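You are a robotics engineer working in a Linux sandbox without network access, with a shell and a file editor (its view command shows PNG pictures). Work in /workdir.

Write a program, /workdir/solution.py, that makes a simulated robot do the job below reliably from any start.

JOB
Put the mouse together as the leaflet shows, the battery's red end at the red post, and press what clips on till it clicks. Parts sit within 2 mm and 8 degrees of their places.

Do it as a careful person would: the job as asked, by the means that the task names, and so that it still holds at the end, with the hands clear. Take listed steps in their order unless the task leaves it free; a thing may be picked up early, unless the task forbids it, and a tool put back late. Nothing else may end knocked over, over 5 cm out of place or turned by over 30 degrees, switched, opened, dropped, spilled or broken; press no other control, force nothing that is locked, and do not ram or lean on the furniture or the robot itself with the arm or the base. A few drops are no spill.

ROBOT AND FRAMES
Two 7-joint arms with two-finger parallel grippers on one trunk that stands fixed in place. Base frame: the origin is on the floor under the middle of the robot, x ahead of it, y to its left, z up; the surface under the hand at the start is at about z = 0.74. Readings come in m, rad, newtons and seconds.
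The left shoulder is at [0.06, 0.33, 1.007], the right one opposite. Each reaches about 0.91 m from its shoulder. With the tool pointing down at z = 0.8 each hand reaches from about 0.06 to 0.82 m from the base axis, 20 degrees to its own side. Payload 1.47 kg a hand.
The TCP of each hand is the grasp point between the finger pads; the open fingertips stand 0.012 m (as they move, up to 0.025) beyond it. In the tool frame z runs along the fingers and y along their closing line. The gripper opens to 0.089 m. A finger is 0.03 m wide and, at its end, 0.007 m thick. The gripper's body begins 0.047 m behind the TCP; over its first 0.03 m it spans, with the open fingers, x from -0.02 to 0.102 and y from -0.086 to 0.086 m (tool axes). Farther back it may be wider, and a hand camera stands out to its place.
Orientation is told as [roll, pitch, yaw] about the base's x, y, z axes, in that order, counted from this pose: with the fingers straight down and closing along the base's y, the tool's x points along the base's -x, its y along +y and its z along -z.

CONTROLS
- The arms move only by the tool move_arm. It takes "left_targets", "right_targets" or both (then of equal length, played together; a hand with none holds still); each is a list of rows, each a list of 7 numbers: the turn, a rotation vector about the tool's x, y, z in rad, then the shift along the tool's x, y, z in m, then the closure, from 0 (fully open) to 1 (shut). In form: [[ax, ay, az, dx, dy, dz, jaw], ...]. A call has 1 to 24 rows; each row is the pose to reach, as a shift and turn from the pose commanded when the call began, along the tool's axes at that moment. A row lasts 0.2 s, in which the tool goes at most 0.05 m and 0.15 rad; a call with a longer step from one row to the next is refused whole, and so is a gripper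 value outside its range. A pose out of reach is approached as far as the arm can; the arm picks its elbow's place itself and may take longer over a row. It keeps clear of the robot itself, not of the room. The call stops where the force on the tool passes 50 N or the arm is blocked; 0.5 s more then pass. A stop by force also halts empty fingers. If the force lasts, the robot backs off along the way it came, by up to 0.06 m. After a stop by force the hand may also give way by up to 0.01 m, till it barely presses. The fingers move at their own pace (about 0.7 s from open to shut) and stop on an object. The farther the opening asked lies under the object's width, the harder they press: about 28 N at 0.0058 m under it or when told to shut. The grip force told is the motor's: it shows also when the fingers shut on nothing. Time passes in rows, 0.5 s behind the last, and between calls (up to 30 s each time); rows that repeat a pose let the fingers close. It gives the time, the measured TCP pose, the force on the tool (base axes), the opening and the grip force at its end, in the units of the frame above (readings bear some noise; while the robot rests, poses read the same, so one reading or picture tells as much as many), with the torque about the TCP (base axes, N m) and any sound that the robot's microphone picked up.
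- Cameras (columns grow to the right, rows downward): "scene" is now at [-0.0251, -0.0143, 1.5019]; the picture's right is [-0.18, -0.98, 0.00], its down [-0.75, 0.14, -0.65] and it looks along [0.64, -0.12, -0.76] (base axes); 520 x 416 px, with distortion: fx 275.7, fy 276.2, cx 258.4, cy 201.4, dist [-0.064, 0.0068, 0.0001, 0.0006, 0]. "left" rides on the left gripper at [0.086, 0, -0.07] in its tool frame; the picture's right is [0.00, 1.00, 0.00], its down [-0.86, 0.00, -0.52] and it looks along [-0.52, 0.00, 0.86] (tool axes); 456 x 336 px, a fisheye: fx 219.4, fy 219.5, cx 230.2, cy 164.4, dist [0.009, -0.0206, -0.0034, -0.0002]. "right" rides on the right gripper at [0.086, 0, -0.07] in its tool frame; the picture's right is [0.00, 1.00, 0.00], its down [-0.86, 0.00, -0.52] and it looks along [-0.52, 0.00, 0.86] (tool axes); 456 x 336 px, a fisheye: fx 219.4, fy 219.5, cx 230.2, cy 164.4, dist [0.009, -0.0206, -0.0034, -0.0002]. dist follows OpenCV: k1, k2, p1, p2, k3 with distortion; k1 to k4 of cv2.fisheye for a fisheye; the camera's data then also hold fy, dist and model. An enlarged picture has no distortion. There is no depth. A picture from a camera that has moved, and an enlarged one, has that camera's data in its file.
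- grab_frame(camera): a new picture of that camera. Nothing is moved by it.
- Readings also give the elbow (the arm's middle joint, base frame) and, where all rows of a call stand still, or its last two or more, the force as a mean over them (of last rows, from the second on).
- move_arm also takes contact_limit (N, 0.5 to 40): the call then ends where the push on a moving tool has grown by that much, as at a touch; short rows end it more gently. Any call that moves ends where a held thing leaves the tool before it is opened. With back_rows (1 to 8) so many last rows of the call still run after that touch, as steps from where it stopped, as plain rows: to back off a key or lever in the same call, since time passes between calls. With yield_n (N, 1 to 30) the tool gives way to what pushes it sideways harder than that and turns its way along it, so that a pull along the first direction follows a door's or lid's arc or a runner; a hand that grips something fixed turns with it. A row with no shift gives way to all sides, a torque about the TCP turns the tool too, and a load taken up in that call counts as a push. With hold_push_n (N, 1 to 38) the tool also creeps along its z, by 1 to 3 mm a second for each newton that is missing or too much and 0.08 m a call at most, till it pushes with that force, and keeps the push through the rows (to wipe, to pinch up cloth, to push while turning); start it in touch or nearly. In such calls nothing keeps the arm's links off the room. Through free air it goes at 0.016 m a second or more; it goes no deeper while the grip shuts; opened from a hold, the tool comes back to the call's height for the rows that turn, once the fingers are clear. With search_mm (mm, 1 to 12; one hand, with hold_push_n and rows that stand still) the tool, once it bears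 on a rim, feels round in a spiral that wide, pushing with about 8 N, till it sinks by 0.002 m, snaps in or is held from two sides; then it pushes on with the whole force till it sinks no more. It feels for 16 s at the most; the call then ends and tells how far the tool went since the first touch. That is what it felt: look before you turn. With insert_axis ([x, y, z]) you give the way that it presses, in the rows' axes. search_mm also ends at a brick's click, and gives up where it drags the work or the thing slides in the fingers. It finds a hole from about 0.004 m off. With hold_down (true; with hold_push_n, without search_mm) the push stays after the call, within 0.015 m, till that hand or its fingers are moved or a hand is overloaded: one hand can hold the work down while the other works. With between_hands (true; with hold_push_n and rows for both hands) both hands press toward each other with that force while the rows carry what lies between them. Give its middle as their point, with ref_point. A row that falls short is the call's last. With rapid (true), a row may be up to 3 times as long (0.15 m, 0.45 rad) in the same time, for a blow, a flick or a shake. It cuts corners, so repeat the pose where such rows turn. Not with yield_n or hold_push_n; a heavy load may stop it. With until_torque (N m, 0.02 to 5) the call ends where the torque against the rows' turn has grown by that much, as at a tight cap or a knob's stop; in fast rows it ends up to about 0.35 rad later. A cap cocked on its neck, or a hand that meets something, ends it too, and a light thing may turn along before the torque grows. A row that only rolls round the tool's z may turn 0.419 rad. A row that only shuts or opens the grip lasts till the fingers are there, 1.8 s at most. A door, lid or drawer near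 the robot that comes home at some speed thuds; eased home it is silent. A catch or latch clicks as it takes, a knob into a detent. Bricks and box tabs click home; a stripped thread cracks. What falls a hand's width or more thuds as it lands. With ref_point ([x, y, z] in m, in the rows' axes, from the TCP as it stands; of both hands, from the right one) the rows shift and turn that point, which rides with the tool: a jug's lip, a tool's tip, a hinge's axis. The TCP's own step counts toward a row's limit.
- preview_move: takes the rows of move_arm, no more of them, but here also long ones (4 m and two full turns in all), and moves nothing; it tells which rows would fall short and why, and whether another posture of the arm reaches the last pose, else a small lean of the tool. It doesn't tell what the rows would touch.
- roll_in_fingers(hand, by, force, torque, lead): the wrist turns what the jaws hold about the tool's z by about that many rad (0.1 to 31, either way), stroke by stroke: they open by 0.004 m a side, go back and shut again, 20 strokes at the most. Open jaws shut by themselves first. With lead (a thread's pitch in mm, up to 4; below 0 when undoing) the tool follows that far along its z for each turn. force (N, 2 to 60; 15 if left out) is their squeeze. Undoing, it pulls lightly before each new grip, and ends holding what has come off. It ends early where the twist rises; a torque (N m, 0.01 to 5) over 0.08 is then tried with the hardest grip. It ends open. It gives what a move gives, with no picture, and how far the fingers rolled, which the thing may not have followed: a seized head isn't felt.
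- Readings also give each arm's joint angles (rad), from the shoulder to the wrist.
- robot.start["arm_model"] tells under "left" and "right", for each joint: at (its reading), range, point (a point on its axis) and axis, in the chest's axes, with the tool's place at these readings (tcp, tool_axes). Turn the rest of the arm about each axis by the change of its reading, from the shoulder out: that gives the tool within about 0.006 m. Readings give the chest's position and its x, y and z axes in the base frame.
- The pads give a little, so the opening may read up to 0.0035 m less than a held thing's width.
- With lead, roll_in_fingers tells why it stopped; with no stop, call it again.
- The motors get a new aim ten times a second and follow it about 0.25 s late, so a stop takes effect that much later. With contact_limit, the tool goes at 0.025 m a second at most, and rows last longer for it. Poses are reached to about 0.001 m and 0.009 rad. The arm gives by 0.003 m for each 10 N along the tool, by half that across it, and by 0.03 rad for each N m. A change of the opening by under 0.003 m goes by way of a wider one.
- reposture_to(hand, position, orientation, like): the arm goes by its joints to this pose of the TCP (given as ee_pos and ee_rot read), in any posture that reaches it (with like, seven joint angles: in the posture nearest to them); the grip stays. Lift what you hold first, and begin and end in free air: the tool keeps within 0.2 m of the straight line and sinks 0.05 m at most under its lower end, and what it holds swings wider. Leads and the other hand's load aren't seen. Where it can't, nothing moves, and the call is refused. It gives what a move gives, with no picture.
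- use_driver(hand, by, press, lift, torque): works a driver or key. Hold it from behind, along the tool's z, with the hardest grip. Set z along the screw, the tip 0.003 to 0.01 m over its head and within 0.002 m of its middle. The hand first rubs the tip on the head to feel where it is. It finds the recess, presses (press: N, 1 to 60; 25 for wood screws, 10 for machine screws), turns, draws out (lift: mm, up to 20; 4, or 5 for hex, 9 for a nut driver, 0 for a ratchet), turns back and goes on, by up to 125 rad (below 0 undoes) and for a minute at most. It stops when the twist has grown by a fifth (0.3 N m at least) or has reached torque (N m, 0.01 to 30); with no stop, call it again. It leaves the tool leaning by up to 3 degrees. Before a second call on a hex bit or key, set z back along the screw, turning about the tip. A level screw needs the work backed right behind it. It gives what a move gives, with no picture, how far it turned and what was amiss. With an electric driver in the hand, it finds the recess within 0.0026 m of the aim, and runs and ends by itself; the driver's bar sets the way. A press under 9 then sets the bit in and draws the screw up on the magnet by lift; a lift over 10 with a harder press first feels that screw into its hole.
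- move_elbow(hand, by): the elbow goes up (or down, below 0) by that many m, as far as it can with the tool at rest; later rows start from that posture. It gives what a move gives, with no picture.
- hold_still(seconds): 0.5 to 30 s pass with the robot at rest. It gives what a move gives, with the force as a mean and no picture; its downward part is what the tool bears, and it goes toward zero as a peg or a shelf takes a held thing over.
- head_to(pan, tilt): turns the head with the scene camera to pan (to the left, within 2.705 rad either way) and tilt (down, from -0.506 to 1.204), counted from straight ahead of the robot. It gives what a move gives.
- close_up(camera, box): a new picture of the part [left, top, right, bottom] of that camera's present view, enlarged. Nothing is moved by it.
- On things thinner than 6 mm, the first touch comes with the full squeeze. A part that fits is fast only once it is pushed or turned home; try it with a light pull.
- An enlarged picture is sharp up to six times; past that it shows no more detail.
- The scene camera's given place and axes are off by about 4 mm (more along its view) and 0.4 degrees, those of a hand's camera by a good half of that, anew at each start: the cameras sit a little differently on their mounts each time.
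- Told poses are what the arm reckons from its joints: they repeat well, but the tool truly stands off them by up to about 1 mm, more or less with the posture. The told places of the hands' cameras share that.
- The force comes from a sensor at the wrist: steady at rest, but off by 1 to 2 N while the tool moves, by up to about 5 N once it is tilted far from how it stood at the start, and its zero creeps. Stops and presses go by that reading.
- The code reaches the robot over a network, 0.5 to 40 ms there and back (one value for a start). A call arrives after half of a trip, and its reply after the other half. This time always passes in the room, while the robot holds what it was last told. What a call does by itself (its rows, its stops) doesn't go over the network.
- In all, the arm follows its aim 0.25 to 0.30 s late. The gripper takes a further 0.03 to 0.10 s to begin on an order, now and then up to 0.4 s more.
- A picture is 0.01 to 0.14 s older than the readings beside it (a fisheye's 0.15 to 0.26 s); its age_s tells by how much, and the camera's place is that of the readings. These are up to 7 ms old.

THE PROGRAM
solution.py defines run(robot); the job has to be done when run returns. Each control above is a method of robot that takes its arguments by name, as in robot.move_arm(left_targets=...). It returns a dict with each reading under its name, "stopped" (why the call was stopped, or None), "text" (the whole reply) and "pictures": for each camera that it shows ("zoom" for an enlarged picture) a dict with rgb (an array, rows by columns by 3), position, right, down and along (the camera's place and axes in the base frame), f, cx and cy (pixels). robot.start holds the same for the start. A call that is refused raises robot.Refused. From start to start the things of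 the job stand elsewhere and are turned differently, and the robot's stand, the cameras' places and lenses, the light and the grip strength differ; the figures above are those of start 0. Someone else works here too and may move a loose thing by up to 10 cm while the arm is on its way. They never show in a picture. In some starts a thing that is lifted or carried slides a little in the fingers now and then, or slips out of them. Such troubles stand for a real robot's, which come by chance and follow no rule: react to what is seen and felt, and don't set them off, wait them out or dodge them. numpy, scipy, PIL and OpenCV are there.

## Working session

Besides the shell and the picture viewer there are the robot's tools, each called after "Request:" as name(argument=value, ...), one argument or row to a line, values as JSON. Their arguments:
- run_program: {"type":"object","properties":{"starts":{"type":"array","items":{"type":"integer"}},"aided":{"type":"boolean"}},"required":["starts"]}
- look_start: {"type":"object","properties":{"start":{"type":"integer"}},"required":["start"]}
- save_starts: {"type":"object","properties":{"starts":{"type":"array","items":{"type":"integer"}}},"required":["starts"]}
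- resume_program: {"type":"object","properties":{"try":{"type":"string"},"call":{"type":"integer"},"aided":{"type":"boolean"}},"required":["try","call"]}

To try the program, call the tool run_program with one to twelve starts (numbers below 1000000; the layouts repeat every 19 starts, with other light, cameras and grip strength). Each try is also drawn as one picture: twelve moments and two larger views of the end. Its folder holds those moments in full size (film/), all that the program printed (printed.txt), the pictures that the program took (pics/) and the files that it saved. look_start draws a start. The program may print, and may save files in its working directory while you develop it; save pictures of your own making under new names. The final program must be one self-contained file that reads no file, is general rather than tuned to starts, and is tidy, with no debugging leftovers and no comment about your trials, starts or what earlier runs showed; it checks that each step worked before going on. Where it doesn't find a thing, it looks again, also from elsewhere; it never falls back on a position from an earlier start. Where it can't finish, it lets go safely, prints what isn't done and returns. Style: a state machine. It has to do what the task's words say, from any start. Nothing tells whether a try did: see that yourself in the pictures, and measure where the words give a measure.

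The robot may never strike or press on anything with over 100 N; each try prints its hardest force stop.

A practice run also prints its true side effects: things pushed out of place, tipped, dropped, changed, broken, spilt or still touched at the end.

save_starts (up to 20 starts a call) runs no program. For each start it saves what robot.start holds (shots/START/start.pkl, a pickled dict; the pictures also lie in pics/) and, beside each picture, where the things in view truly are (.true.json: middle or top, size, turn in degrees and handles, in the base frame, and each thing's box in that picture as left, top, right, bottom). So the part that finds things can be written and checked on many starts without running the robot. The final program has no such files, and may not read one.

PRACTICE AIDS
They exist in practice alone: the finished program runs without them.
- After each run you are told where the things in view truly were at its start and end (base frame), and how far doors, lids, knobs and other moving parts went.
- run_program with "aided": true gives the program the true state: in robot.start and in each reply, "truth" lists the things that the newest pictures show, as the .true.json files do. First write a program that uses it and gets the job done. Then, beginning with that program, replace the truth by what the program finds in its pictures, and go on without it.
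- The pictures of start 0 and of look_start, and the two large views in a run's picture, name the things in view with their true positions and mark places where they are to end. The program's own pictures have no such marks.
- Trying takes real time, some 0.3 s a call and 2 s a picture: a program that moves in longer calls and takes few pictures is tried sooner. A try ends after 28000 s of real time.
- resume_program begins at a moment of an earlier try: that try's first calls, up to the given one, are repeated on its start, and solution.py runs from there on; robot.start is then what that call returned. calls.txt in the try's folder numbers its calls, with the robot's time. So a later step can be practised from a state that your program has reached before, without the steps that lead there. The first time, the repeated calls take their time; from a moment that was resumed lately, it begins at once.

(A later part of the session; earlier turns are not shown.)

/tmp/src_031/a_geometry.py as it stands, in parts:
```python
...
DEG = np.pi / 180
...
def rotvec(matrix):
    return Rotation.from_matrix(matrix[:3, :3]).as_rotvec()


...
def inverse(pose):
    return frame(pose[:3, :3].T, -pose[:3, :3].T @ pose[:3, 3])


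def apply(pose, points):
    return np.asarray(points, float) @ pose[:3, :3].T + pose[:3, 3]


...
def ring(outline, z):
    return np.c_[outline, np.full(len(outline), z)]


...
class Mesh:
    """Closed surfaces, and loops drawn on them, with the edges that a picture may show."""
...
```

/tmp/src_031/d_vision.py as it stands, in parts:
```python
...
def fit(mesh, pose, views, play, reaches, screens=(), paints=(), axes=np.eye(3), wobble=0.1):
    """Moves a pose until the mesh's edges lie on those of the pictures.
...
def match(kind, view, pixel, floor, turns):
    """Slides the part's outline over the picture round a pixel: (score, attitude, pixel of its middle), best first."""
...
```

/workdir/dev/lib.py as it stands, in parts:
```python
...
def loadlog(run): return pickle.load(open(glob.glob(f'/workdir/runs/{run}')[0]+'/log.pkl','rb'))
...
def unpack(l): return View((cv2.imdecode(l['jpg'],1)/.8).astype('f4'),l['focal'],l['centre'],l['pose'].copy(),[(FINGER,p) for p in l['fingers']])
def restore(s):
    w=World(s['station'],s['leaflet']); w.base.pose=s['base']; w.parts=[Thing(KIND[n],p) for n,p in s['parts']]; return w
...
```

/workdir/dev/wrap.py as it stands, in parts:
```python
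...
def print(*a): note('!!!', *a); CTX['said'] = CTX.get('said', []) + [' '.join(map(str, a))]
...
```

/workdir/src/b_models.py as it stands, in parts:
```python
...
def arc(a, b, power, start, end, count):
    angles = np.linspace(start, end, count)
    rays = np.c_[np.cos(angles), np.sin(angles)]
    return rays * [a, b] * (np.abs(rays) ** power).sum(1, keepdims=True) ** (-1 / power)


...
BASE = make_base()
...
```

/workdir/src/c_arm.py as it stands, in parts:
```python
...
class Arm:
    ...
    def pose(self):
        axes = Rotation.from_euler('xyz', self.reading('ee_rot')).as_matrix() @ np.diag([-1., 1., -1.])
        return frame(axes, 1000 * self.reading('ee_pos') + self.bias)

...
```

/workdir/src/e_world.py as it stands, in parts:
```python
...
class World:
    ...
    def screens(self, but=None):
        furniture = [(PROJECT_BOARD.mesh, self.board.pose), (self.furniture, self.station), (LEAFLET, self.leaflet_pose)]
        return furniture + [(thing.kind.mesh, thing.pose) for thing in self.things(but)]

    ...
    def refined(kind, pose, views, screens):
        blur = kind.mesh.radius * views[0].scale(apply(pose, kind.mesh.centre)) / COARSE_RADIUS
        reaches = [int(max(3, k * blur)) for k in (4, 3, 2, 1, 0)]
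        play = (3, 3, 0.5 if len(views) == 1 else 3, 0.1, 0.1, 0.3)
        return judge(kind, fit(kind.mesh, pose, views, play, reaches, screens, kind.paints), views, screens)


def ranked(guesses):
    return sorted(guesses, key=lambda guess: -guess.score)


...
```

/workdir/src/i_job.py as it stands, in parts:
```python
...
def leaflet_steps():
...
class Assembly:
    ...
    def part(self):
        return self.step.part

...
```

```bash
cd /workdir && sed -n 1,215p src/d_vision.py; grep -n "class Mesh" -A48 src/a_geometry.py
```

```text
# ---------------------------------------------------------------- pictures

MAT_COLOUR = np.array([96., 125., 103.])
COARSE_RADIUS, COARSE_REACH = 20, 14

Trace = collections.namedtuple('Trace', 'points pixels normals offsets strengths shares')
Guess = collections.namedtuple('Guess', 'pose score')


def mat_pixels(rgb):
    red, green, blue = rgb.astype('f4').transpose(2, 0, 1)
    return (green > 1.12 * red) & (green > 1.12 * blue) & (green < 1.55 * red) & (green > 30)


def blurred(image, sigma):
    return cv2.GaussianBlur(image, (0, 0), sigma)


def sampled(image, pixels):
    """The image's values at an array (rows by columns by 2) of pixels."""
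    pixels = pixels.astype('f4')
    return cv2.remap(image, pixels[..., 0], pixels[..., 1], cv2.INTER_LINEAR, borderMode=cv2.BORDER_REPLICATE)


def sixteenths(directions):
    return np.round(np.arctan2(directions[:, 1], directions[:, 0]) * 8 / np.pi).astype(int) % 16


def credit(edge):
    """What a point of an outline adds to the score of a pose, by the strength of the edge there."""
    return 1 - 2 * np.exp(-edge / 0.4)


def fitting(inside, outside):
    """By how much the paint on its two sides strengthens or weakens a rim."""
    return 0.45 + inside * (1.05 - 0.55 * outside) - 0.2 * outside


def shares(pixels, normals):
    """Weights by which edges that run too close together in the picture count as one."""
    if len(pixels) < 2:
        return np.ones(len(pixels))
    a, b = cKDTree(pixels).query_pairs(3.5, output_type='ndarray').T
    overlap = (1 - np.linalg.norm(pixels[a] - pixels[b], axis=1) / 4) * 1.5 * (normals[a] * normals[b]).sum(1) ** 2
    return 1 / (1 + np.bincount(np.r_[a, b], np.r_[overlap, overlap], len(pixels)))


def visible(points, eye, screens):
    """Which points lie behind none of the screens, given as (mesh, pose)."""
    shown, rays = np.ones(len(points), bool), unit(points - eye)
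    for mesh, pose in screens:
        middle = apply(pose, mesh.centre) - eye
        near = shown & (middle @ middle - (rays @ middle) ** 2 < mesh.radius ** 2)
        if near.any():
            shown[near] = ~mesh.hides(apply(inverse(pose), points[near]), apply(inverse(pose), eye), 0.8)
    return shown


class View:
    """A picture without distortion, with the pose of its camera and what of the robot is in its way."""

    def __init__(self, rgb, focal, centre, pose, screens=()):
        self.rgb, self.focal, self.centre, self.pose, self.screens = rgb, focal, np.array(centre), pose, list(screens)
        self.colours = blurred(rgb, 0.8)
        self.image = 22 * np.sqrt(self.colours + 15)
        self.size = np.array(rgb.shape[1::-1])
        self.grain = 0.5 + 0.5 * np.median(np.linalg.norm(self.image[::4, 2::4] - self.image[::4, :-2:4], axis=2))
        self.paints, self.telling = {}, np.ones(rgb.shape[:2], 'f4')

    @property
    def eye(self):
        return self.pose[:3, 3]

    def pixels(self, points):
        seen = (points - self.eye) @ self.pose[:3, :3]
        return self.centre + self.focal * seen[..., :2] / np.maximum(seen[..., 2:], 1)

    def on_level(self, pixels, height):
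        """Where the rays through the pixels come to a height."""
        rays = ((pixels - self.centre) / self.focal) @ self.pose[:3, :2].T + self.pose[:3, 2]
        return self.eye + rays * (height - self.eye[2]) / np.minimum(rays[..., 2:], -1e-3)

    def scale(self, point):
        """Pixels to the millimetre at a point."""
        return self.focal / max((point - self.eye) @ self.pose[:3, 2], 1)

    def within(self, pixels, border=3):
        return ((pixels > border) & (pixels < self.size - 1 - border)).all(-1)

    def cropped(self, pixel, zoom, half):
        image = blurred(self.rgb, 0.4 / zoom) if zoom < 0.8 else self.rgb
        grid = (np.mgrid[:2 * half + 1, :2 * half + 1].T - half) / zoom + pixel
        crop = View(sampled(image, grid), self.focal * zoom, (self.centre - pixel) * zoom + half, self.pose)
        crop.telling = sampled(self.telling, grid)
        return crop

    def discount(self, mesh, pose):
        """Marks the edges of a piece of furniture, which tell nothing of a part."""
        points = apply(pose, mesh.outline(apply(inverse(pose), self.eye), 2 / self.focal)[0])
        for point in points[self.within(self.pixels(points))]:
            cv2.circle(self.telling, np.round(self.pixels(point)).astype(int), int(3 + self.scale(point)), 0.3, -1)

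    def paint(self, name):
        """How well each pixel matches a paint, from 0 to 1."""
        if name not in self.paints:
            red, green, blue = np.log(self.colours + 8).transpose(2, 0, 1)
            tones = red - green, blue - green, np.maximum(np.maximum(red, green), blue) - np.log(MAT_COLOUR[1] + 8)
            excess = sum((np.maximum(np.maximum(low - tone, tone - high), 0) / (0.02 + 0.15 * (high - low))) ** 2
                         for tone, (low, high) in zip(tones, PAINTS[name]))
            self.paints[name] = np.exp(-excess).astype('f4')
        return self.paints[name]

    def strength(self, gradient):
        """A gradient as the strength of an edge, from 0 to 1."""
        above = np.maximum(gradient - self.grain, 0)
        return above / (above + 5)

    def gradients(self):
        """The squared gradient as a vector of twice its angle, in which the colours add up."""
        across, down = cv2.Sobel(self.image, -1, 1, 0) / 8, cv2.Sobel(self.image, -1, 0, 1) / 8
        return (across ** 2 - down ** 2).sum(2), 2 * (across * down).sum(2)

    def edge_maps(self):
        """The strength of the edges across each of eight directions."""
        straight, slanted = self.gradients()
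        squares = (straight * np.cos(a) + slanted * np.sin(a) for a in np.arange(8) * np.pi / 4)
        return np.array([blurred(self.strength(np.sqrt(np.maximum(square, 0))), 1.1) for square in squares], 'f4')

    def project(self, pose, points, tangents):
        """Pixels of edge points, and the edges' normals in the picture (outward on a rim)."""
        pixels = self.pixels(apply(pose, points))
        along = unit(self.pixels(apply(pose, points + 0.01 * tangents)) - pixels)
        return pixels, np.c_[-along[:, 1], along[:, 0]]

    def shows(self, points, screens):
        return self.within(self.pixels(points)) & visible(points, self.eye, [*screens, *self.screens])

    def trace(self, mesh, pose, screens, reach, names=()):
        """Follows the mesh's visible edges in the picture, up to so many pixels to either side."""
        points, tangents, paints = mesh.outline(apply(inverse(pose), self.eye), 4 / self.focal)
        shown = self.shows(apply(pose, points), screens)
        if not shown.any():
            return None
        pixels, normals = self.project(pose, points[shown], tangents[shown])
        steps = np.arange(-reach - 2, reach + 3)
        lines = pixels[:, None] + steps[:, None] * normals[:, None]
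        profiles = np.mean([sampled(self.image, lines + k * normals[:, None, ::-1] * [-1, 1]) for k in (-1.5, 0, 1.5)], 0)
        slope = np.linalg.norm(profiles[:, 2:] - profiles[:, :-2], axis=2) / 2
        before, here, after = slope[:, :-2], slope[:, 1:-1], slope[:, 2:]
        peaks = (here >= before) & (here > after)
        offsets = steps[2:-2] + peaks * 0.5 * (before - after) / np.minimum(before - 2 * here + after, -1e-6)
        strengths, paints = peaks * self.strength(here), paints[shown]
        side = normals[:, None] * max(2.5, 0.6 * self.scale(apply(pose, mesh.centre)))
        for k, name in enumerate(names):
            factors = fitting(*(sampled(self.paint(name), lines[:, 2:-2] + way * side) for way in (-1, 1)))
            strengths[paints == k] *= factors[paints == k]
        best = np.arange(len(pixels)), (strengths * np.exp(-2 * (offsets / reach) ** 2)).argmax(1)
        return Trace(apply(pose, points[shown]), pixels, normals, offsets[best], strengths[best],
                     shares(pixels, normals))

    def sensitivity(self, trace):
        """How far each edge point moves along its normal, in pixels, for each millimetre that it moves in space."""
        seen = (trace.points - self.eye) @ self.pose[:3, :3]
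        inward = -(trace.normals * seen[:, :2]).sum(1) / seen[:, 2]
        return self.focal / seen[:, 2:] * np.c_[trace.normals, inward] @ self.pose[:3, :3].T


def slide(view, mesh, pose, screens, reach):
    """The shift across the line of sight, up to so many millimetres, that lays the mesh's edges best on the picture's."""
    middle = apply(pose, mesh.centre)
    zoom = min(1., 20 / reach / view.scale(middle))
    crop = view.cropped((view.size - 1) / 2, zoom, int(view.size.max() * zoom / 2))
    points, tangents, _ = mesh.outline(apply(inverse(pose), view.eye), 2 / crop.focal)
    shown = view.shows(apply(pose, points), screens)
    if not shown.any():
        return np.zeros(3)
    pixels, normals = crop.project(pose, points[shown], tangents[shown])
    steps = int(reach * crop.scale(middle)) + 1
    maps = np.pad(crop.edge_maps(), ((0, 0), (steps + 1, steps + 1), (steps + 1, steps + 1)))
    windows = np.lib.stride_tricks.sliding_window_view(maps, (2 * steps + 1, 2 * steps + 1), (1, 2))
    x, y = np.round(pixels).astype(int).T + 1
    scores = np.tensordot(shares(2 * pixels, normals), windows[sixteenths(normals) % 8, y, x], 1)
    row, column = divmod(scores.argmax(), 2 * steps + 1)
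    return view.pose[:3, :2] @ (np.array([column, row]) - steps) / crop.scale(middle)


def robust_step(rows, offsets, strengths, spreads, drift, width):
    """The change of the unknowns that explains most offsets; each unknown has a spread and has drifted already."""
    change, stiffness = np.zeros(len(spreads)), np.asarray(spreads, float) ** -2
    for widening in (3, 2, 1.4, 1, 1, 1):
        weights = strengths / (1 + ((offsets - rows @ change) / (width * widening)) ** 2) ** 2 / 4
        change = np.linalg.solve(rows.T @ (rows * weights[:, None]) + np.diag(stiffness),
                                 rows.T @ (weights * offsets) - stiffness * drift)
    return change


def fit(mesh, pose, views, play, reaches, screens=(), paints=(), axes=np.eye(3), wobble=0.1):
    """Moves a pose until the mesh's edges lie on those of the pictures.

    The play tells how far it may shift along the axes and turn about them; each camera may be off by the wobble.
    """
    spreads = np.r_[play, np.full(3 * len(views), wobble)]
    drift = np.zeros(len(spreads))
    for reach in reaches:
        middle, found = apply(pose, mesh.centre), []
        for k, view in enumerate(views):
            own = slice(6 + 3 * k, 9 + 3 * k)
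            trace = view.trace(mesh, moved(pose, drift[own]), screens, reach, paints)
            if trace is not None:
                rows = np.zeros((len(trace.points), len(spreads)))
                rows[:, own] = view.sensitivity(trace)
                rows[:, :6] = np.c_[rows[:, own] @ axes, np.cross(trace.points - middle, rows[:, own]) @ axes]
                found.append((rows, trace.offsets, trace.strengths * trace.shares))
168:class Mesh:
169-    """Closed surfaces, and loops drawn on them, with the edges that a picture may show."""
170-
171-    def __init__(self, surfaces, loops=()):
172-        points, triangles, paints, count = [], [], [], 0
173-        for p, t, paint in surfaces:
174-            points.append(p)
175-            triangles.append(t + count)
176-            paints.append(paint)
177-            count += len(p)
178-        self.triangles, self.paint = np.vstack(triangles), np.concatenate(paints)
179-        ends = self.triangles[:, [0, 1, 1, 2, 2, 0]].reshape(-1, 2)
180-        order = np.argsort(ends.min(1) * count + ends.max(1), kind='stable')
181-        edges, sides = ends[order[::2]], order.reshape(-1, 2) // 3
182-        drawn = []
183-        for loop in loops:
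184-            i = count + np.arange(len(loop))
185-            drawn.append(np.c_[i, np.roll(i, -1)])
186-            points.append(loop)
187-            count += len(loop)
188-        self.points = np.vstack(points).astype(float)
189-        a, b, c = self.points[self.triangles].transpose(1, 0, 2)
190-        self.normals = unit(np.cross(b - a, c - a))
191-        keep = (self.paint[sides] != UNSEEN).all(1)
192-        self.edges, self.sides = edges[keep], sides[keep]
193-        bend = (self.normals[self.sides[:, 0]] * self.normals[self.sides[:, 1]]).sum(1)
194-        self.crease = (bend < np.cos(35 * DEG)) | (self.paint[self.sides[:, 0]] != self.paint[self.sides[:, 1]])
195-        self.drawn = np.vstack(drawn) if drawn else np.zeros((0, 2), int)
196-        self.centre = (self.points.min(0) + self.points.max(0)) / 2
197-        self.radius = np.linalg.norm(self.points - self.centre, axis=1).max()
198-        self.hull = self.points[ConvexHull(self.points).vertices]
199-        self.sketches = {}
200-
201-    def facing(self, eye):
202-        return ((eye - self.points[self.triangles[:, 0]]) * self.normals).sum(1) > 0
203-
204-    def hides(self, points, eye, slack=0.4):
205-        """Which points lie behind the mesh as seen from the eye (all in the mesh's frame)."""
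206-        hidden = np.zeros(len(points), bool)
207-        if not len(points):
208-            return hidden
209-        axes = rot(turn_between(EZ, points.mean(0) - eye))
210-        faces, rays = ((self.points - eye) @ axes)[self.triangles[self.facing(eye)]], (points - eye) @ axes
211-        flat, x, y = faces[..., :2] / np.maximum(faces[..., 2:], 1e-3), *(rays[:, :2] / np.maximum(rays[:, 2:], 1e-3)).T[..., None]
212-        unbounded = 1e9 * (faces[..., 2].min(1, keepdims=True) < 1)
213-        low, high = flat.min(1) - unbounded, flat.max(1) + unbounded
214-        i, f = np.nonzero((x >= low[:, 0]) & (x <= high[:, 0]) & (y >= low[:, 1]) & (y <= high[:, 1]))
215-        planes = np.cross(faces[:, [2, 0, 1]], faces[:, [1, 2, 0]])
216-        parts = (planes[f] * rays[i, None]).sum(2)
```

```bash
cd /workdir && sed -n 215,296p src/d_vision.py; sed -n 140,267p src/e_world.py; cat dev/lib.py | head -50; cat dev/t16.py | head -40
```

```text
                found.append((rows, trace.offsets, trace.strengths * trace.shares))
        if not found:
            break
        change = robust_step(*map(np.concatenate, zip(*found)), spreads, drift, 0.3 * reach)
        pose, drift = moved(twisted(pose, axes @ change[3:6], middle), axes @ change[:3]), drift + change
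    return pose


def judge(kind, pose, views, screens=()):
    """How well the pictures bear a pose out: 2 and more for a part in plain view, below 0 where it is not."""
    score = 0.
    for view in views:
        trace = view.trace(kind.mesh, pose, screens, 3, kind.paints)
        if trace is None:
            continue
        scale = view.scale(apply(pose, kind.mesh.centre))
        edges = trace.strengths * np.exp(-0.5 * (trace.offsets / max(0.9, 0.25 * scale)) ** 2)
        edges *= sampled(view.telling, trace.pixels[None])[0]
        score += credit(edges) @ trace.shares * 4 / scale / kind.mesh.radius
        for point, normal, name in kind.marks:
            spot = apply(pose, [point])
            if (view.eye - spot[0]) @ pose[:3, :3] @ normal >= 0 and view.shows(spot, screens)[0]:
                score += 2 * sampled(view.paint(name), view.pixels(spot)[None])[0, 0] - 1
    return Guess(pose, score / len(views))


def attitudes(kind, downs):
    """The ways in which a part may be turned while one of these directions points down."""
    found = []
    for down in downs:
        level = rot(turn_between(down, -EZ))
        found += [rot(EZ * yaw * 12 * DEG) @ level for yaw in range(30 // kind.folds_about(down))]
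    return found


def hot_spots(kind, view, scale, mask, count):
    """Pixels where a part's paint stands out or meets with edges of more than one direction."""
    size = 0.45 * kind.mesh.radius * scale
    shrink = min(1., 3 / size)

    def soft(image, sigma=size):
        return blurred(cv2.resize(image * mask, None, fx=shrink, fy=shrink, interpolation=cv2.INTER_AREA), sigma * shrink)

    straight, slanted = view.gradients()
    square = np.hypot(straight, slanted) + 1e-6
    edges = view.strength(np.sqrt(square)) * view.telling
    corners = np.maximum(soft(edges) - np.hypot(soft(edges * straight / square), soft(edges * slanted / square)), 0)
    paint = np.max([view.paint(name) for name in kind.paints], 0)
    own = np.max([view.paint(name) for name in kind.paints if name != 'black'], 0)
    spots = []
    for heat in ((soft(own) - 0.7 * soft(own, 3 * size)) * corners ** 0.2, soft(paint) * corners ** 0.7):
        rows, columns = np.nonzero((heat == cv2.dilate(heat, np.ones((5, 5)))) & (heat > 0.005))
        order = np.argsort(-heat[rows, columns])[:count]
        spots += [spot for spot in (np.c_[columns, rows][order] + 0.5) / shrink - 0.5
                  if all(np.linalg.norm(spot - other) > 0.6 * size for other in spots)]
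    return spots


def match(kind, view, pixel, floor, turns):
    """Slides the part's outline over the picture round a pixel: (score, attitude, pixel of its middle), best first."""
    mesh = kind.mesh
    zoom = COARSE_RADIUS / mesh.radius / view.scale(view.on_level(pixel, floor + mesh.radius / 2))
    half = 2 * COARSE_RADIUS + COARSE_REACH
    crop = view.cropped(pixel, zoom, half)
    edges = np.tile(1.15 * crop.edge_maps() * crop.telling, (2, 1, 1))
    grid = np.mgrid[:2 * half + 1, :2 * half + 1].T
    sides = [2.5 * np.array([np.cos(a), np.sin(a)]) for a in np.arange(16) * np.pi / 8]
    rims = [edges * [fitting(sampled(paint, grid - side), sampled(paint, grid + side)) for side in sides]
            for paint in map(crop.paint, kind.paints)]
    width = 2 * COARSE_REACH + 1
    windows = np.lib.stride_tricks.sliding_window_view(credit(np.array([edges, *rims])), (width, width), (2, 3))
    found = []
    for attitude in turns:
        middle = view.on_level(pixel, floor - ((mesh.hull - mesh.centre) @ attitude[2]).min())
        pose = frame(attitude, middle - attitude @ mesh.centre)
        points, tangents, paints = mesh.sketch((view.eye - pose[:3, 3]) @ attitude)
        pixels, normals = crop.project(pose, points, tangents)
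        x, y = np.clip(np.round(pixels).astype(int) - COARSE_REACH, 0, 2 * (half - COARSE_REACH)).T
        scores = np.tensordot(shares(2 * pixels, normals), windows[(paints + 1) % (len(rims) + 1), sixteenths(normals), y, x], 1)
        row, column = divmod(scores.argmax(), width)
        found.append((scores[row, column] / 10, attitude, pixel + (np.array([column, row]) - COARSE_REACH) / zoom))
    return sorted(found, key=lambda entry: -entry[0])
        free = inside(apply(inverse(self.station), view.on_level(pixels, level)), MAT, ROAM)
        for height in (0, BASKET_HEIGHT - 1):
            free &= self.ground(view.on_level(pixels, level + height)) < level + max(height, 25)
        mask = cv2.resize(free.astype('f4'), tuple(view.size), interpolation=cv2.INTER_NEAREST)
        for thing in self.things():
            if thing not in shown and view.within(view.pixels(thing.middle), -200):
                outline = cv2.convexHull(view.pixels(apply(thing.pose, thing.kind.mesh.hull)).astype('i4'))
                cv2.polylines(cv2.fillPoly(mask, [outline], 0), [outline], True, 0, 3)
        return mask

    def guesses(self, part, views, pixels, downs, keep=8):
        """Poses of a part that is seen near one of these pixels of the first view, the likeliest first."""
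        kind, view, screens = part.kind, views[0], self.screens(part)
        turns = attitudes(kind, downs)
        found = sorted((entry for pixel in pixels for entry in match(
            kind, view, pixel, self.floor(view.on_level(pixel, self.station[2, 3])), turns)[:8 * keep]), key=lambda e: -e[0])
        poses = []
        for _, attitude, pixel in found:
            if len(poses) < keep:
                poses += [pose for pose in self.laid(kind, view, pixel, attitude)
                          if not any(kind.alike(pose, other) for other in poses) and not self.clashes(part, pose)]
        return ranked(self.refined(kind, pose, views, screens) for pose in poses)

    def search(self, part, views, pixels, enough, known=()):
        """Guesses of a part's pose: first as it would rest on the flat and, if none is good enough, turned any way."""
        kind = part.kind
        twins = [thing.pose for thing in self.things(part) if thing.kind is kind]

        def own(guesses):
            return ranked(guess for guess in guesses if all(kind.apart(guess.pose, twin)[0] > 4 for twin in twins))

        guesses = own([*(self.refined(kind, pose, views, self.screens(part)) for pose in known),
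                       *self.guesses(part, views, pixels, kind.downs)])
        if not guesses or guesses[0].score < enough:
            guesses = own(guesses + self.guesses(part, views, pixels, all_round(70), keep=16))
        return own(self.polished(part, views, guesses)) if guesses and (len(views) > 1 or guesses[0].score < 2.5) else guesses

    def rested(self, part, pose, views):
        """The pose, squared up if the part rests flat on one of its sides, and set on the floor if it is nearly there."""
        kind, screens = part.kind, self.screens(part)
        pose = fit(kind.mesh, kind.levelled(pose), views, (1, 1, 1, 0.05, 0.05, 0.05), (4, 3, 3), screens, kind.paints)
        tilt = turn_between(pose[:3, :3] @ kind.side_down(pose), -EZ)
        if np.linalg.norm(tilt) * kind.mesh.radius < 0.7:
            pose = twisted(pose, tilt, apply(pose, kind.mesh.centre))
            pose = fit(kind.mesh, pose, views, (1, 1, 1, 1e-4, 1e-4, 0.05), (3, 3), screens, kind.paints)
        gap = self.gap_under(kind, pose, 1.)
        return moved(pose, -gap * EZ) if abs(gap) < 1.2 else pose

    def polished(self, part, views, guesses):
        """The guesses with those that come of nudging the best one or turning it by quarter turns."""
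        kind, screens, view = part.kind, self.screens(part), views[0]
        for variants in (quarter_turns, nudges, nudges):
            best, poses = guesses[0], []
            for pose in variants(kind, best.pose):
                if len(views) == 1:
                    middle = apply(pose, kind.mesh.centre)
                    pose = min(self.laid(kind, view, view.pixels(middle), pose[:3, :3]),
                               key=lambda laid: np.linalg.norm(laid[:3, 3] - pose[:3, 3]))
                poses.append(pose)
            guesses = ranked([*guesses, *(self.refined(kind, pose, views, screens) for pose in poses)])
            if variants is nudges and guesses[0].score < best.score + 0.2:
                break
        return guesses

    @staticmethod
    def refined(kind, pose, views, screens):
        blur = kind.mesh.radius * views[0].scale(apply(pose, kind.mesh.centre)) / COARSE_RADIUS
        reaches = [int(max(3, k * blur)) for k in (4, 3, 2, 1, 0)]
        play = (3, 3, 0.5 if len(views) == 1 else 3, 0.1, 0.1, 0.3)
        return judge(kind, fit(kind.mesh, pose, views, play, reaches, screens, kind.paints), views, screens)


def ranked(guesses):
    return sorted(guesses, key=lambda guess: -guess.score)


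def quarter_turns(kind, pose):
    """The other poses in which a part fills nearly the same box."""
    size, poses = np.ptp(kind.mesh.hull, axis=0), [pose]
    for matrix in Rotation.create_group('O').as_matrix():
        other = pose @ twisted(np.eye(4), rotvec(matrix), kind.mesh.centre)
        if np.abs(np.log(np.abs(matrix) @ size / size)).max() < 0.5 and not any(kind.alike(other, known) for known in poses):
            poses.append(other)
    return poses[1:]


def nudges(kind, pose):
    size, middle = np.ptp(kind.mesh.hull, axis=0), apply(pose, kind.mesh.centre)
    return [other for k, axis in enumerate(pose[:3, :3].T) for way in (1, -1)
            for other in (moved(pose, way * axis * (1 + size[k] / 6)), twisted(pose, way * axis * 0.3, middle))]


def board_in(view):
    """The station as the outline of the green mat tells it, or None."""
    mask = cv2.morphologyEx(mat_pixels(view.rgb).astype('u1'), cv2.MORPH_OPEN, np.ones((3, 3)))
    contours = cv2.findContours(mask, cv2.RETR_EXTERNAL, cv2.CHAIN_APPROX_NONE)[0]
    for contour in sorted(contours, key=cv2.contourArea, reverse=True)[:3]:
        rim = view.on_level(contour[:, 0], TABLE + MAT_HEIGHT)
        middle, (length, width), angle = cv2.minAreaRect(rim[:, :2].astype('f4'))
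        if length < width:
            length, width, angle = width, length, angle + 90
        if abs(length - MAT[1] + MAT[0]) < 40 and abs(width - MAT[3] + MAT[2]) < 40:
            stations = [shift(*middle, TABLE + MAT_HEIGHT) @ turn(EZ, (angle + way) * DEG) @ shift(y=-(MAT[2] + MAT[3]) / 2)
                        for way in (0, 180)]
            dark = [sampled(view.paint('black'), view.pixels(apply(station, BASE.sparse))[None]).mean() for station in stations]
            filled = cv2.fillPoly(np.zeros_like(view.rgb), [cv2.convexHull(contour)], (99, 99, 99))
            station = fit(Mesh([block(*MAT, -0.5, 0)]), stations[np.argmax(dark)], [View(filled, view.focal, view.centre, view.pose)],
                          play=(20, 20, 20, 0.01, 0.01, 0.05), reaches=(16, 10, 5), wobble=0.01)
            return fit(STATION, station, [view], play=(5, 5, 5, 0.01, 0.01, 0.01), reaches=(4, 4, 3, 3), wobble=0.01)
    return None


def leaflet_in(view, station):
    """Where the foot of the leaflet stands, in the station's frame."""
    maps = view.edge_maps()
    places = np.array(list(itertools.product(np.arange(-220, 220, 2.), np.arange(MAT[3], 230, 1.5), [0])))
    best = -1, None
    for yaw in np.arange(-8, 8.1, 0.7) * DEG:
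        pose = station @ shift(y=160) @ turn(EZ, yaw) @ LEAFLET_LEAN
        points, tangents, _ = LEAFLET.outline(apply(inverse(pose), view.eye), 30 / view.focal)
        points, tangents = points[points[:, 1] < 70], tangents[points[:, 1] < 70]
        normals = view.project(pose, points, tangents)[1]
        pixels = view.pixels(apply(pose, points) + (places[:, None] - [0, 160, 0]) @ station[:3, :3].T)
        x, y = np.clip(np.round(pixels).astype(int), 0, view.size - 1).transpose(2, 0, 1)
        scores = (maps[sixteenths(normals) % 8, y, x] * view.within(pixels)).sum(1)
        if scores.max() > best[0]:
            best = scores.max(), shift(*places[scores.argmax()]) @ turn(EZ, yaw)
    return best[1]
import glob,pickle,time,sys
for f in sorted(glob.glob('/workdir/src/*.py')): exec(compile(open(f).read(),f,'exec'))
np.set_printoptions(suppress=True,precision=2,linewidth=200)
def loadlog(run): return pickle.load(open(glob.glob(f'/workdir/runs/{run}')[0]+'/log.pkl','rb'))
def told(p): return frame(Rotation.from_matrix(np.array([p['right'],p['down'],p['along']]).T).as_matrix(),np.array(p['position'])*1000)
def balanced(rgb):
    m=mat_pixels(rgb); return (rgb*(MAT_COLOUR/np.median(rgb[m],axis=0)) if m.mean()>.03 else rgb*1.).astype('f4')
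def mosaic(P):
    f=min(p['f'] for p in P)
    lo=np.min([(-p['cx']*f/p['f'],-p['cy']*f/p['f']) for p in P],0); hi=np.max([((p['rgb'].shape[1]-p['cx'])*f/p['f'],(p['rgb'].shape[0]-p['cy'])*f/p['f']) for p in P],0)
    W,H=(hi-lo).astype(int); im=np.zeros((H,W,3),'u1')
    for p in P:
        k=f/p['f']; cv2.warpAffine(p['rgb'],np.array([[k,0,-lo[0]-k*p['cx']],[0,k,-lo[1]-k*p['cy']]]),(W,H),im,cv2.INTER_CUBIC,cv2.BORDER_TRANSPARENT)
    return View(balanced(im),f,-lo,told(P[0]))
def draw(view,items,scale=1,colour=(0,255,255)):
    im=cv2.resize(np.clip(view.rgb,0,255).astype('u1'),None,fx=scale,fy=scale,interpolation=cv2.INTER_CUBIC)
    for mesh,pose in items:
        pts=apply(pose,mesh.outline(apply(inverse(pose),view.eye),3/scale/view.focal)[0])
        for u in ((view.pixels(pts)+.5)*scale-.5).round().astype(int):
            if 0<=u[0]<im.shape[1] and 0<=u[1]<im.shape[0]: im[u[1],u[0]]=colour
    return im
def show(ims,cols=1,out='/workdir/pics/m.png'):
    h=max(i.shape[0] for i in ims); w=max(i.shape[1] for i in ims); ims=[np.pad(i,((0,h-i.shape[0]),(0,w-i.shape[1]),(0,0))) for i in ims]
    while len(ims)%cols: ims.append(ims[0]*0)
    cv2.imwrite(out,np.vstack([np.hstack(ims[i:i+cols]) for i in range(0,len(ims),cols)])[...,::-1])
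KIND={k.name:k for k in list(globals().values()) if isinstance(k,Kind)}
def unpack(l): return View((cv2.imdecode(l['jpg'],1)/.8).astype('f4'),l['focal'],l['centre'],l['pose'].copy(),[(FINGER,p) for p in l['fingers']])
def restore(s):
    w=World(s['station'],s['leaflet']); w.base.pose=s['base']; w.parts=[Thing(KIND[n],p) for n,p in s['parts']]; return w
def label(im,t): cv2.putText(im,t,(3,14),0,.45,(255,255,0),1); return im
# refit logged views of one kind with the present model: t16.py RUN kindprefix
exec(open('/workdir/dev/lib.py').read())
for run in sys.argv[2:]:
    L=loadlog(run); out=[]
    for i,l in enumerate(L):
        if 'fit' in l and l['fit'][0].startswith(sys.argv[1]) and l['fit'][1] is not None:
            w=restore(l['world']); kind=KIND[l['fit'][0]]; me=next(p for p in w.parts if p.kind is kind); v=unpack(l); sc=w.screens(me)
            p=fit(kind.mesh,l['fit'][1],[v],(.3,.3,.3,.02,.02,.02),(4,3,3),sc,kind.paints)
            out.append('%d:%s %.1f'%(i,l['tag'].split()[1][:3],judge(kind,p,[v],sc).score))
    print(run,' '.join(out))
```

```bash
cd /workdir && cat > dev/rev.py <<'EOF'
import glob,sys,re,collections,numpy as np
np.set_printoptions(suppress=True,precision=2,linewidth=200)
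R=collections.defaultdict(list); I=collections.defaultdict(list)
for pre in sys.argv[1:]:
  for d in sorted(glob.glob(f'/workdir/runs/{pre}*')):
    s=d.split('start')[1]; last=None
    for l in open(d+'/notes.txt'):
        l=l[7:].strip()
        if l.startswith('=== step'):
            if last is not None and last[0]: I[name].append(last[1])
            last=None; name=' '.join(l.split()[2:-2])
        m=re.match(r'review (.*) (\S+) (\S+) (\S+)$',l)
        if m: R[m.group(1)].append((float(m.group(2)),float(m.group(3)),float(m.group(4)),s,name.split()[0]))
        m=re.match(r'(NOT )?inspected .*?\[(.*?)\] \[(.*?)\]',l)
        if m: last=(not m.group(1),[float(x) for x in (m.group(2)+' '+m.group(3)).split()])
for k,v in R.items():
    good=[x for x in v if x[0]>1.5]
    print(k,len(v),'low',sorted(v)[:2],'| far',sorted(good,key=lambda x:-x[1])[:3],'| turned',sorted(good,key=lambda x:-x[2])[:1])
for k,v in I.items(): print('%-18s'%k,len(v),np.median(v,0),np.std(v,0),np.abs(v).max(0))
EOF
python dev/rev.py 033 035 038; sed -n 216,252p src/a_geometry.py
```

```text
receiver 265 low [(0.0, 0.0, 0.0, '23', '12'), (0.0, 0.0, 0.0, '29', '12')] | far [(2.3, 1.7, 2.0, '53', '10'), (2.2, 1.2, 2.0, '40', '6'), (2.6, 1.2, 2.0, '40', '8')] | turned [(2.0, 0.8, 5.0, '50', '9')]
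weight 420 low [(0.0, 0.0, 0.0, '23', '12'), (0.0, 0.0, 0.0, '23', '12')] | far [(2.0, 1.2, 1.0, '38', '7'), (2.6, 1.2, 0.0, '40', '8'), (1.7, 1.1, 2.0, '38', '8')] | turned [(1.6, 0.7, 2.0, '23', '7')]
lens 177 low [(0.0, 0.0, 0.0, '23', '10'), (0.0, 0.0, 0.0, '23', '11')] | far [(2.0, 1.2, 2.0, '32', '6'), (1.9, 1.0, 2.0, '32', '7'), (2.1, 1.0, 2.0, '32', '8')] | turned [(1.7, 0.3, 3.0, '42', '5')]
circuit board 155 low [(0.1, 1.5, 3.0, '53', '11'), (0.2, 1.6, 3.0, '53', '10')] | far [(5.4, 1.1, 2.0, '40', '6'), (5.1, 1.1, 1.0, '40', '7'), (2.7, 1.0, 1.0, '46', '8')] | turned [(5.4, 1.1, 2.0, '40', '6')]
scroll wheel 88 low [(-2.3, 0.4, 5.0, '53', '11'), (1.0, 2.3, 3.0, '53', '10')] | far [(2.5, 1.3, 1.0, '43', '10'), (3.6, 1.3, 0.0, '43', '11'), (2.4, 1.2, 1.0, '43', '9')] | turned [(2.3, 0.5, 2.0, '23', '9')]
0 receiver         22 [ 0.09  0.02  0.19 -0.38  0.04 -0.1 ] [0.26 0.23 0.15 0.91 0.83 0.46] [0.53 0.39 0.46 2.12 2.13 0.87]
1 battery          22 [ 0.54  0.1  -0.27  0.   -1.18 -0.34] [0.2  0.45 0.47 0.   1.51 1.19] [0.95 1.08 1.37 0.   3.6  2.52]
2 weight           22 [ 0.02 -0.12  0.12  0.36  0.07  0.  ] [0.25 0.15 0.12 0.17 0.14 0.  ] [0.51 0.45 0.49 0.7  0.38 0.  ]
3 weight           22 [0.06 0.01 0.1  0.27 0.25 0.  ] [0.33 0.32 0.1  0.57 0.33 0.  ] [0.8  0.84 0.29 1.15 1.24 0.  ]
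4 lens             22 [ 0.1  -0.01  0.41  0.05 -0.1  -0.39] [0.22 0.26 0.1  0.17 0.33 0.63] [0.63 0.58 0.52 0.4  0.98 1.41]
5 circuit board    22 [ 0.16  0.18 -0.02  0.03  0.    0.11] [0.32 0.32 0.12 0.1  0.1  0.21] [0.54 0.76 0.31 0.17 0.26 0.61]
6 microswitch      22 [-0.1   0.3   0.51 -0.17 -0.43 -0.1 ] [0.32 0.3  0.14 0.53 0.25 0.71] [0.85 1.1  0.71 1.12 0.76 1.9 ]
7 microswitch      22 [-0.21  0.51  0.52 -0.43 -0.53 -0.06] [0.24 0.3  0.19 1.22 1.   0.44] [0.76 1.   1.   4.8  3.1  1.19]
8 scroll wheel     23 [-0.3   0.49  0.32  0.14  0.    0.19] [0.3  0.37 0.18 0.37 0.   0.44] [0.86 1.21 1.03 1.17 0.   1.36]
9 speed button     22 [-0.21  0.36  0.66 -0.03  0.04 -0.04] [0.29 0.24 0.13 0.08 0.09 0.42] [0.63 0.79 0.97 0.25 0.22 1.16]
10 pink cover      22 [-0.67  0.37  0.13  0.12 -0.16  0.04] [0.4  0.74 0.17 0.22 0.47 1.63] [0.88 2.3  0.86 0.63 2.36 5.41]
11 grey cover      22 [-0.32  0.2   0.12  0.1  -0.18  0.17] [0.29 0.4  0.15 0.16 0.37 0.69] [0.94 0.93 0.58 0.38 1.88 1.44]
12 palm shell      22 [-0.55  0.33  0.41 -1.96  0.45 -0.24] [0.31 0.52 0.09 1.61 0.27 0.42] [1.06 1.32 0.63 4.21 0.86 1.06]
        parts = (planes[f] * rays[i, None]).sum(2)
        volumes = (planes[:, 0] * faces[:, 0]).sum(1)
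        hidden[i[(parts > 0).all(1) & (volumes[f] < parts.sum(1) * (1 - slack / np.abs(rays[i, 2])))]] = True
        return hidden

    def outline(self, eye, spacing):
        """Evenly spread points on the edges seen from the eye, their directions, and for a rim the paint within it."""
        front = self.facing(eye)[self.sides]
        rim = front[:, 0] != front[:, 1]
        shown = rim | (self.crease & front[:, 0])
        ends = np.where(front[:, :1], self.edges, self.edges[:, ::-1])
        ends = self.points[np.vstack([ends[shown], self.drawn])]
        paint = np.where(rim, self.paint[np.where(front[:, 0], *self.sides.T)], NO_RIM)
        paint = np.r_[paint[shown], np.full(len(self.drawn), NO_RIM)]
        length = np.linalg.norm(unit(ends[:, 1] - eye) - unit(ends[:, 0] - eye), axis=1)
        k, points = spread_along(ends, length, spacing)
        seen = ~self.hides(points, eye)
        return points[seen], unit(ends[k, 1] - ends[k, 0])[seen], paint[k][seen]

    def sketch(self, eye):
        """A rough outline, remembered for each direction of view."""
        key = tuple(np.round(unit(eye - self.centre) * 6).astype(int))
        if key not in self.sketches:
            direction = unit(np.add(key, (0.02, 0.03, 0.01)))
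            self.sketches[key] = self.outline(self.centre + 20 * self.radius * direction, 1 / 200)
        return self.sketches[key]

    def cloud(self, spacing=1.):
        """Points on the surface, so far apart, and close together along its creases."""
        a, b, c = self.points[self.triangles].transpose(1, 0, 2)
        area = np.cumsum(np.linalg.norm(np.cross(b - a, c - a), axis=1) / 2)
        k = np.searchsorted(area, np.arange(0.5, area[-1], spacing ** 2))
        u, v = (np.arange(len(k))[:, None] * [0.7548777, 0.5698403] % 1).T
        u, v = np.where(u + v > 1, [1 - u, 1 - v], [u, v])[..., None]
        ends = self.points[self.edges[self.crease]]
        creases = spread_along(ends, np.linalg.norm(ends[:, 1] - ends[:, 0], axis=1), min(0.6 * spacing, 1.5))[1]
        return np.vstack([a[k] + u * (b - a)[k] + v * (c - a)[k], creases])
```

```bash
cd /workdir && cat > dev/t17.py <<'EOF'
# yaw of the base from logged glances, with the blocks left out
exec(open('/workdir/dev/lib.py').read())
plate=arc(56.2,25.2,2.78,0,2*np.pi,65)[:-1]
BARE=Mesh([s for s in BASE.surfaces if abs(s[0][:,2].max()-3.35)>.01],[ring(plate,9)])
for run in sys.argv[1:]:
    L=loadlog(run); out=[]; ty=0; t0=time.time()
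    for i,l in enumerate(L):
        for t in l.get('truth') or []:
            if 'mouse base' in t['name']: ty=round(t['yaw']+90)
        if 'check' in l['tag'] and 'point' in l and i<(175 if '53' in run else 999):
            w=restore(l['world'])
            if np.linalg.norm(l['point']-w.base.middle)>.01: continue
            v=unpack(l); b=w.base
            p=fit(BARE,b.pose,[v],(1,1,1,1e-4,1e-4,.02),(10,10,7,5,3,3),w.screens(b))
            d=inverse(b.pose)@p
            out.append('%s:%d/%.1f(%.1f)'%(l['tag'].split()[0],ty,rotvec(d)[2]/DEG,np.linalg.norm(d[:3,3])))
    print(run,' '.join(out))
EOF
python dev/t17.py 038_start53 038_start46 038_start48 035_start37 038_start44
```

```text
038_start53 0:0/-0.1(0.8) 0:0/0.0(0.3) 1:0/-0.3(0.7) 1:0/-0.1(0.9) 1:0/-0.3(0.5) 1:0/-0.2(0.8) 2:0/0.1(0.2) 2:0/-0.0(0.1) 3:0/0.2(0.4) 3:0/0.1(0.6) 4:0/-0.0(0.2) 4:0/-0.1(0.6) 5:0/-0.1(0.9) 5:0/0.2(1.1) 6:0/0.3(0.3) 6:0/0.1(0.8) 7:0/0.1(0.9) 7:0/0.3(0.3) 8:0/0.2(1.0) 8:0/0.4(0.5) 9:0/0.3(0.6) 9:0/0.4(0.9) 10:-3/-3.0(0.5) 10:-3/-2.4(1.2) 10:-3/-2.2(0.7) 10:-3/-3.0(0.5) 11:-3/-2.2(0.3) 11:-3/-0.9(0.9) 11:-3/-2.1(0.3) 11:-3/-1.0(0.8) 8:-3/-1.0(0.7) 8:-3/-2.4(0.6) 8:-3/-2.2(0.3) 8:-3/-1.1(0.7)
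038_start46 0:0/0.2(0.1) 0:0/0.2(1.1) 1:0/0.1(0.6) 1:0/0.2(0.8) 1:0/0.1(0.4) 1:0/0.2(0.8) 2:0/0.2(0.6) 2:0/0.1(0.6) 3:1/0.6(0.4) 3:1/0.7(0.5) 4:1/0.6(0.8) 4:1/0.7(0.4) 5:1/0.5(0.8) 5:1/0.9(1.1) 6:1/0.9(0.2) 6:1/0.8(0.6) 7:1/1.0(0.7) 7:1/0.8(0.7) 8:1/0.7(0.8) 8:1/0.8(0.4) 9:1/0.9(0.8) 9:1/0.8(1.1) 10:1/0.4(0.5) 10:1/0.4(0.4) 10:1/0.4(0.7) 10:1/0.3(0.5) 11:1/0.7(0.2) 11:1/-0.2(0.5) 11:1/0.6(0.2) 11:1/-0.1(0.4) 12:0/0.0(0.1) 12:0/0.0(0.4)
038_start48 0:0/-0.2(1.0) 0:0/-0.1(0.7) 1:0/-0.2(0.6) 1:0/-0.1(0.3) 1:0/-0.2(0.3) 1:0/-0.1(0.4) 2:0/-0.1(0.3) 2:0/-0.2(0.6) 3:0/-0.3(0.2) 3:0/-0.4(1.1) 4:-1/-0.7(0.3) 4:-1/-0.5(0.6) 5:-1/-0.7(0.7) 5:-1/-0.5(0.8) 6:0/0.1(0.2) 6:0/-0.1(0.7) 7:0/0.2(0.2) 7:0/0.0(0.8) 8:0/-0.1(0.9) 8:0/0.1(0.2) 9:0/-0.0(0.5) 9:0/0.3(0.7) 10:0/0.1(0.8) 10:0/-0.1(0.1) 10:0/-0.1(0.8) 10:0/-0.2(0.4) 11:0/0.1(0.2) 11:0/0.1(0.1) 11:0/0.1(0.2) 11:0/0.5(0.4) 12:0/0.0(0.1) 12:0/0.0(0.1)
035_start37 0:0/0.0(0.7) 0:0/0.1(0.6) 1:0/-0.1(0.5) 1:0/-0.1(0.9) 1:0/-0.1(0.4) 1:0/-0.0(1.0) 2:0/-0.1(0.2) 2:0/-0.1(0.5) 3:0/0.3(0.3) 3:0/0.4(0.4) 4:0/0.3(0.2) 4:0/0.5(0.5) 5:0/0.1(0.1) 5:0/0.6(1.1) 6:1/0.9(0.2) 6:1/0.8(0.6) 7:1/0.2(0.2) 7:1/0.5(0.3) 8:1/0.3(0.4) 8:1/0.7(0.4) 9:1/0.5(0.4) 9:1/0.5(0.4) 10:1/0.4(0.3) 10:1/0.5(0.2) 10:1/0.4(0.5) 10:1/0.3(0.5) 11:0/0.5(0.5) 11:0/0.5(0.1) 11:0/0.5(0.3) 11:0/0.4(0.2) 12:0/0.0(0.5) 12:0/0.0(0.1)
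038_start44 0:0/-0.1(0.2) 0:0/0.1(0.4) 1:0/-0.2(0.5) 1:0/0.0(0.8) 1:0/-0.1(0.7) 1:0/-0.1(0.5) 1:0/-0.0(0.7) 1:0/-0.1(0.5) 2:0/0.1(0.4) 2:0/-0.2(0.6) 3:0/-0.0(0.4) 3:0/-0.1(0.4) 4:0/0.1(0.1) 4:0/-0.2(0.1) 5:0/-0.1(0.9) 5:0/0.3(0.9) 6:0/-0.0(0.4) 6:0/-0.0(0.8) 7:0/-0.4(0.5) 7:0/-0.3(0.4) 8:0/-0.5(0.7) 8:0/-0.2(0.2) 9:0/-0.3(0.5) 9:0/-0.2(0.6) 10:0/-0.5(0.4) 10:0/-0.7(0.3) 10:0/-0.2(0.8) 10:0/-0.5(0.5) 11:0/-0.1(0.2) 11:0/-0.4(0.2) 11:0/-0.1(0.3) 11:0/-0.3(0.1) 12:0/-0.1(0.1) 12:0/0.0(0.2)
```

```bash
cd /workdir && cat > dev/t18.py <<'EOF'
# offsets of seated parts with views corrected by base+blocks (as logged) or by the bare base
exec(open('/workdir/dev/lib.py').read())
plate=arc(56.2,25.2,2.78,0,2*np.pi,65)[:-1]
BARE=Mesh([s for s in BASE.surfaces if abs(s[0][:,2].max()-3.35)>.01],[ring(plate,9)])
A=collections.defaultdict(list)
for run in sys.argv[1:]:
    L=loadlog(run); steps=leaflet_steps()
    for k in range(13):
        idx=[i for i,l in enumerate(L) if l['tag']=='%d check'%k and 'point' in l and i<(160 if '53' in run else 999)][-4:]
        if len(idx)<4: continue
        w=restore(L[idx[0]]['world']); b=w.base; me=w.parts[k]; st=steps[k]
        seat=(w.parts[steps.index(st.on)] if st.on else b).pose@st.seat; res=[]
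        for mode in (0,1,2):
            V=[]
            for a,g in (idx[:2],idx[2:]):
                v,gv=unpack(L[a]),unpack(L[g])
                if mode:
                    p=fit(BARE,b.pose,[gv],(1,1,1,1e-4,1e-4,.02) if mode==1 else (.6,.6,.05,1e-4,1e-4,.02),(10,10,7,5,3,3),w.screens(b)); v.pose=b.pose@inverse(p)@gv.pose
                V.append(v)
            g=ranked(w.refined(me.kind,p,V,w.screens(me)) for p in (seat,me.pose))[0]
            res.append([g.score,*((apply(g.pose,me.kind.mesh.centre)-apply(seat,me.kind.mesh.centre))@b.pose[:3,:3])])
        A[k].append(res)
for k,v in A.items():
    v=np.array(v); print(k,steps[k].part.kind.name)
    for m in range(3): print('    ',np.mean(v[:,m],0),np.std(v[:,m,1:],0),'max %.2f'%np.linalg.norm(v[:,m,1:],axis=1).max())
EOF
python dev/t18.py 038_start53 038_start46 038_start48 035_start37 038_start44 038_start40 038_start43 038_start60 033_start23 035_start38 038_start50 038_start42
```

```text
0 receiver
     [ 3.87 -0.16  0.03  0.13] [0.24 0.2  0.16] max 0.59
     [ 3.79 -0.07 -0.13  0.28] [0.2  0.21 0.14] max 0.63
     [ 3.75 -0.13 -0.06  0.28] [0.22 0.19 0.18] max 0.65
1 battery
     [ 1.97  0.64  0.11 -0.6 ] [0.25 0.37 0.62] max 2.23
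     [ 2.14  0.62  0.1  -0.41] [0.26 0.36 0.6 ] max 1.79
     [ 1.99  0.64  0.12 -0.39] [0.3  0.31 0.81] max 2.01
2 weight
     [ 4.62  0.04 -0.11  0.12] [0.28 0.13 0.12] max 0.64
     [ 4.62  0.02 -0.17  0.29] [0.17 0.12 0.15] max 0.74
     [ 4.63  0.02 -0.13  0.37] [0.17 0.11 0.14] max 0.78
3 weight
     [ 4.44 -0.03  0.11  0.1 ] [0.4  0.29 0.11] max 0.85
     [ 4.53 -0.05  0.2   0.27] [0.21 0.18 0.13] max 0.66
     [ 4.5  -0.05  0.19  0.28] [0.23 0.17 0.13] max 0.71
4 lens
     [ 4.89  0.09 -0.    0.34] [0.25 0.26 0.07] max 0.70
     [ 4.86 -0.05  0.06  0.48] [0.16 0.15 0.16] max 0.77
     [ 4.89 -0.    0.06  0.56] [0.15 0.16 0.18] max 0.92
5 circuit board
     [ 9.19 -0.01  0.25 -0.05] [0.35 0.3  0.09] max 0.85
     [ 7.94 -0.24  0.11  0.09] [0.13 0.16 0.09] max 0.52
     [ 8.15 -0.17  0.13  0.26] [0.15 0.17 0.1 ] max 0.50
6 microswitch
     [ 5.16 -0.16  0.38  0.51] [0.29 0.25 0.12] max 1.43
     [ 5.21 -0.05  0.17  0.48] [0.19 0.12 0.08] max 0.72
     [5.19 0.03 0.19 0.59] [0.21 0.11 0.12] max 0.82
7 microswitch
     [ 5.22 -0.09  0.6   0.49] [0.23 0.27 0.18] max 1.23
     [ 5.11 -0.09  0.43  0.61] [0.16 0.14 0.2 ] max 1.32
     [ 5.1  -0.02  0.42  0.7 ] [0.17 0.14 0.17] max 1.31
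8 scroll wheel
     [ 3.67 -0.37  0.6   0.34] [0.25 0.4  0.15] max 1.25
     [ 3.59 -0.35  0.35  0.35] [0.27 0.36 0.19] max 1.12
     [ 3.69 -0.2   0.41  0.47] [0.25 0.36 0.11] max 1.06
9 speed button
     [ 5.65 -0.15  0.36  0.6 ] [0.33 0.25 0.11] max 1.13
     [ 5.49 -0.11  0.13  0.71] [0.21 0.11 0.08] max 0.96
     [ 5.5  -0.07  0.14  0.89] [0.24 0.11 0.15] max 1.14
10 pink cover
     [ 3.24 -0.39  0.23  0.18] [0.47 0.9  0.22] max 2.50
     [ 3.21 -0.43  0.2   0.53] [0.1  0.5  0.34] max 1.87
     [ 3.22 -0.41  0.31  0.56] [0.1  0.5  0.33] max 1.86
11 grey cover
     [ 2.31 -0.21  0.11  0.04] [0.25 0.34 0.1 ] max 0.74
     [ 2.12 -0.3   0.08  0.14] [0.13 0.26 0.19] max 0.77
     [ 2.26 -0.23  0.08  0.19] [0.11 0.21 0.16] max 0.61
12 palm shell
     [ 2.7  -0.55  0.38  0.42] [0.35 0.53 0.1 ] max 1.49
     [ 2.6  -0.43  0.29  0.3 ] [0.24 0.54 0.26] max 1.38
     [ 2.73 -0.52  0.33  0.43] [0.32 0.46 0.12] max 1.23
```

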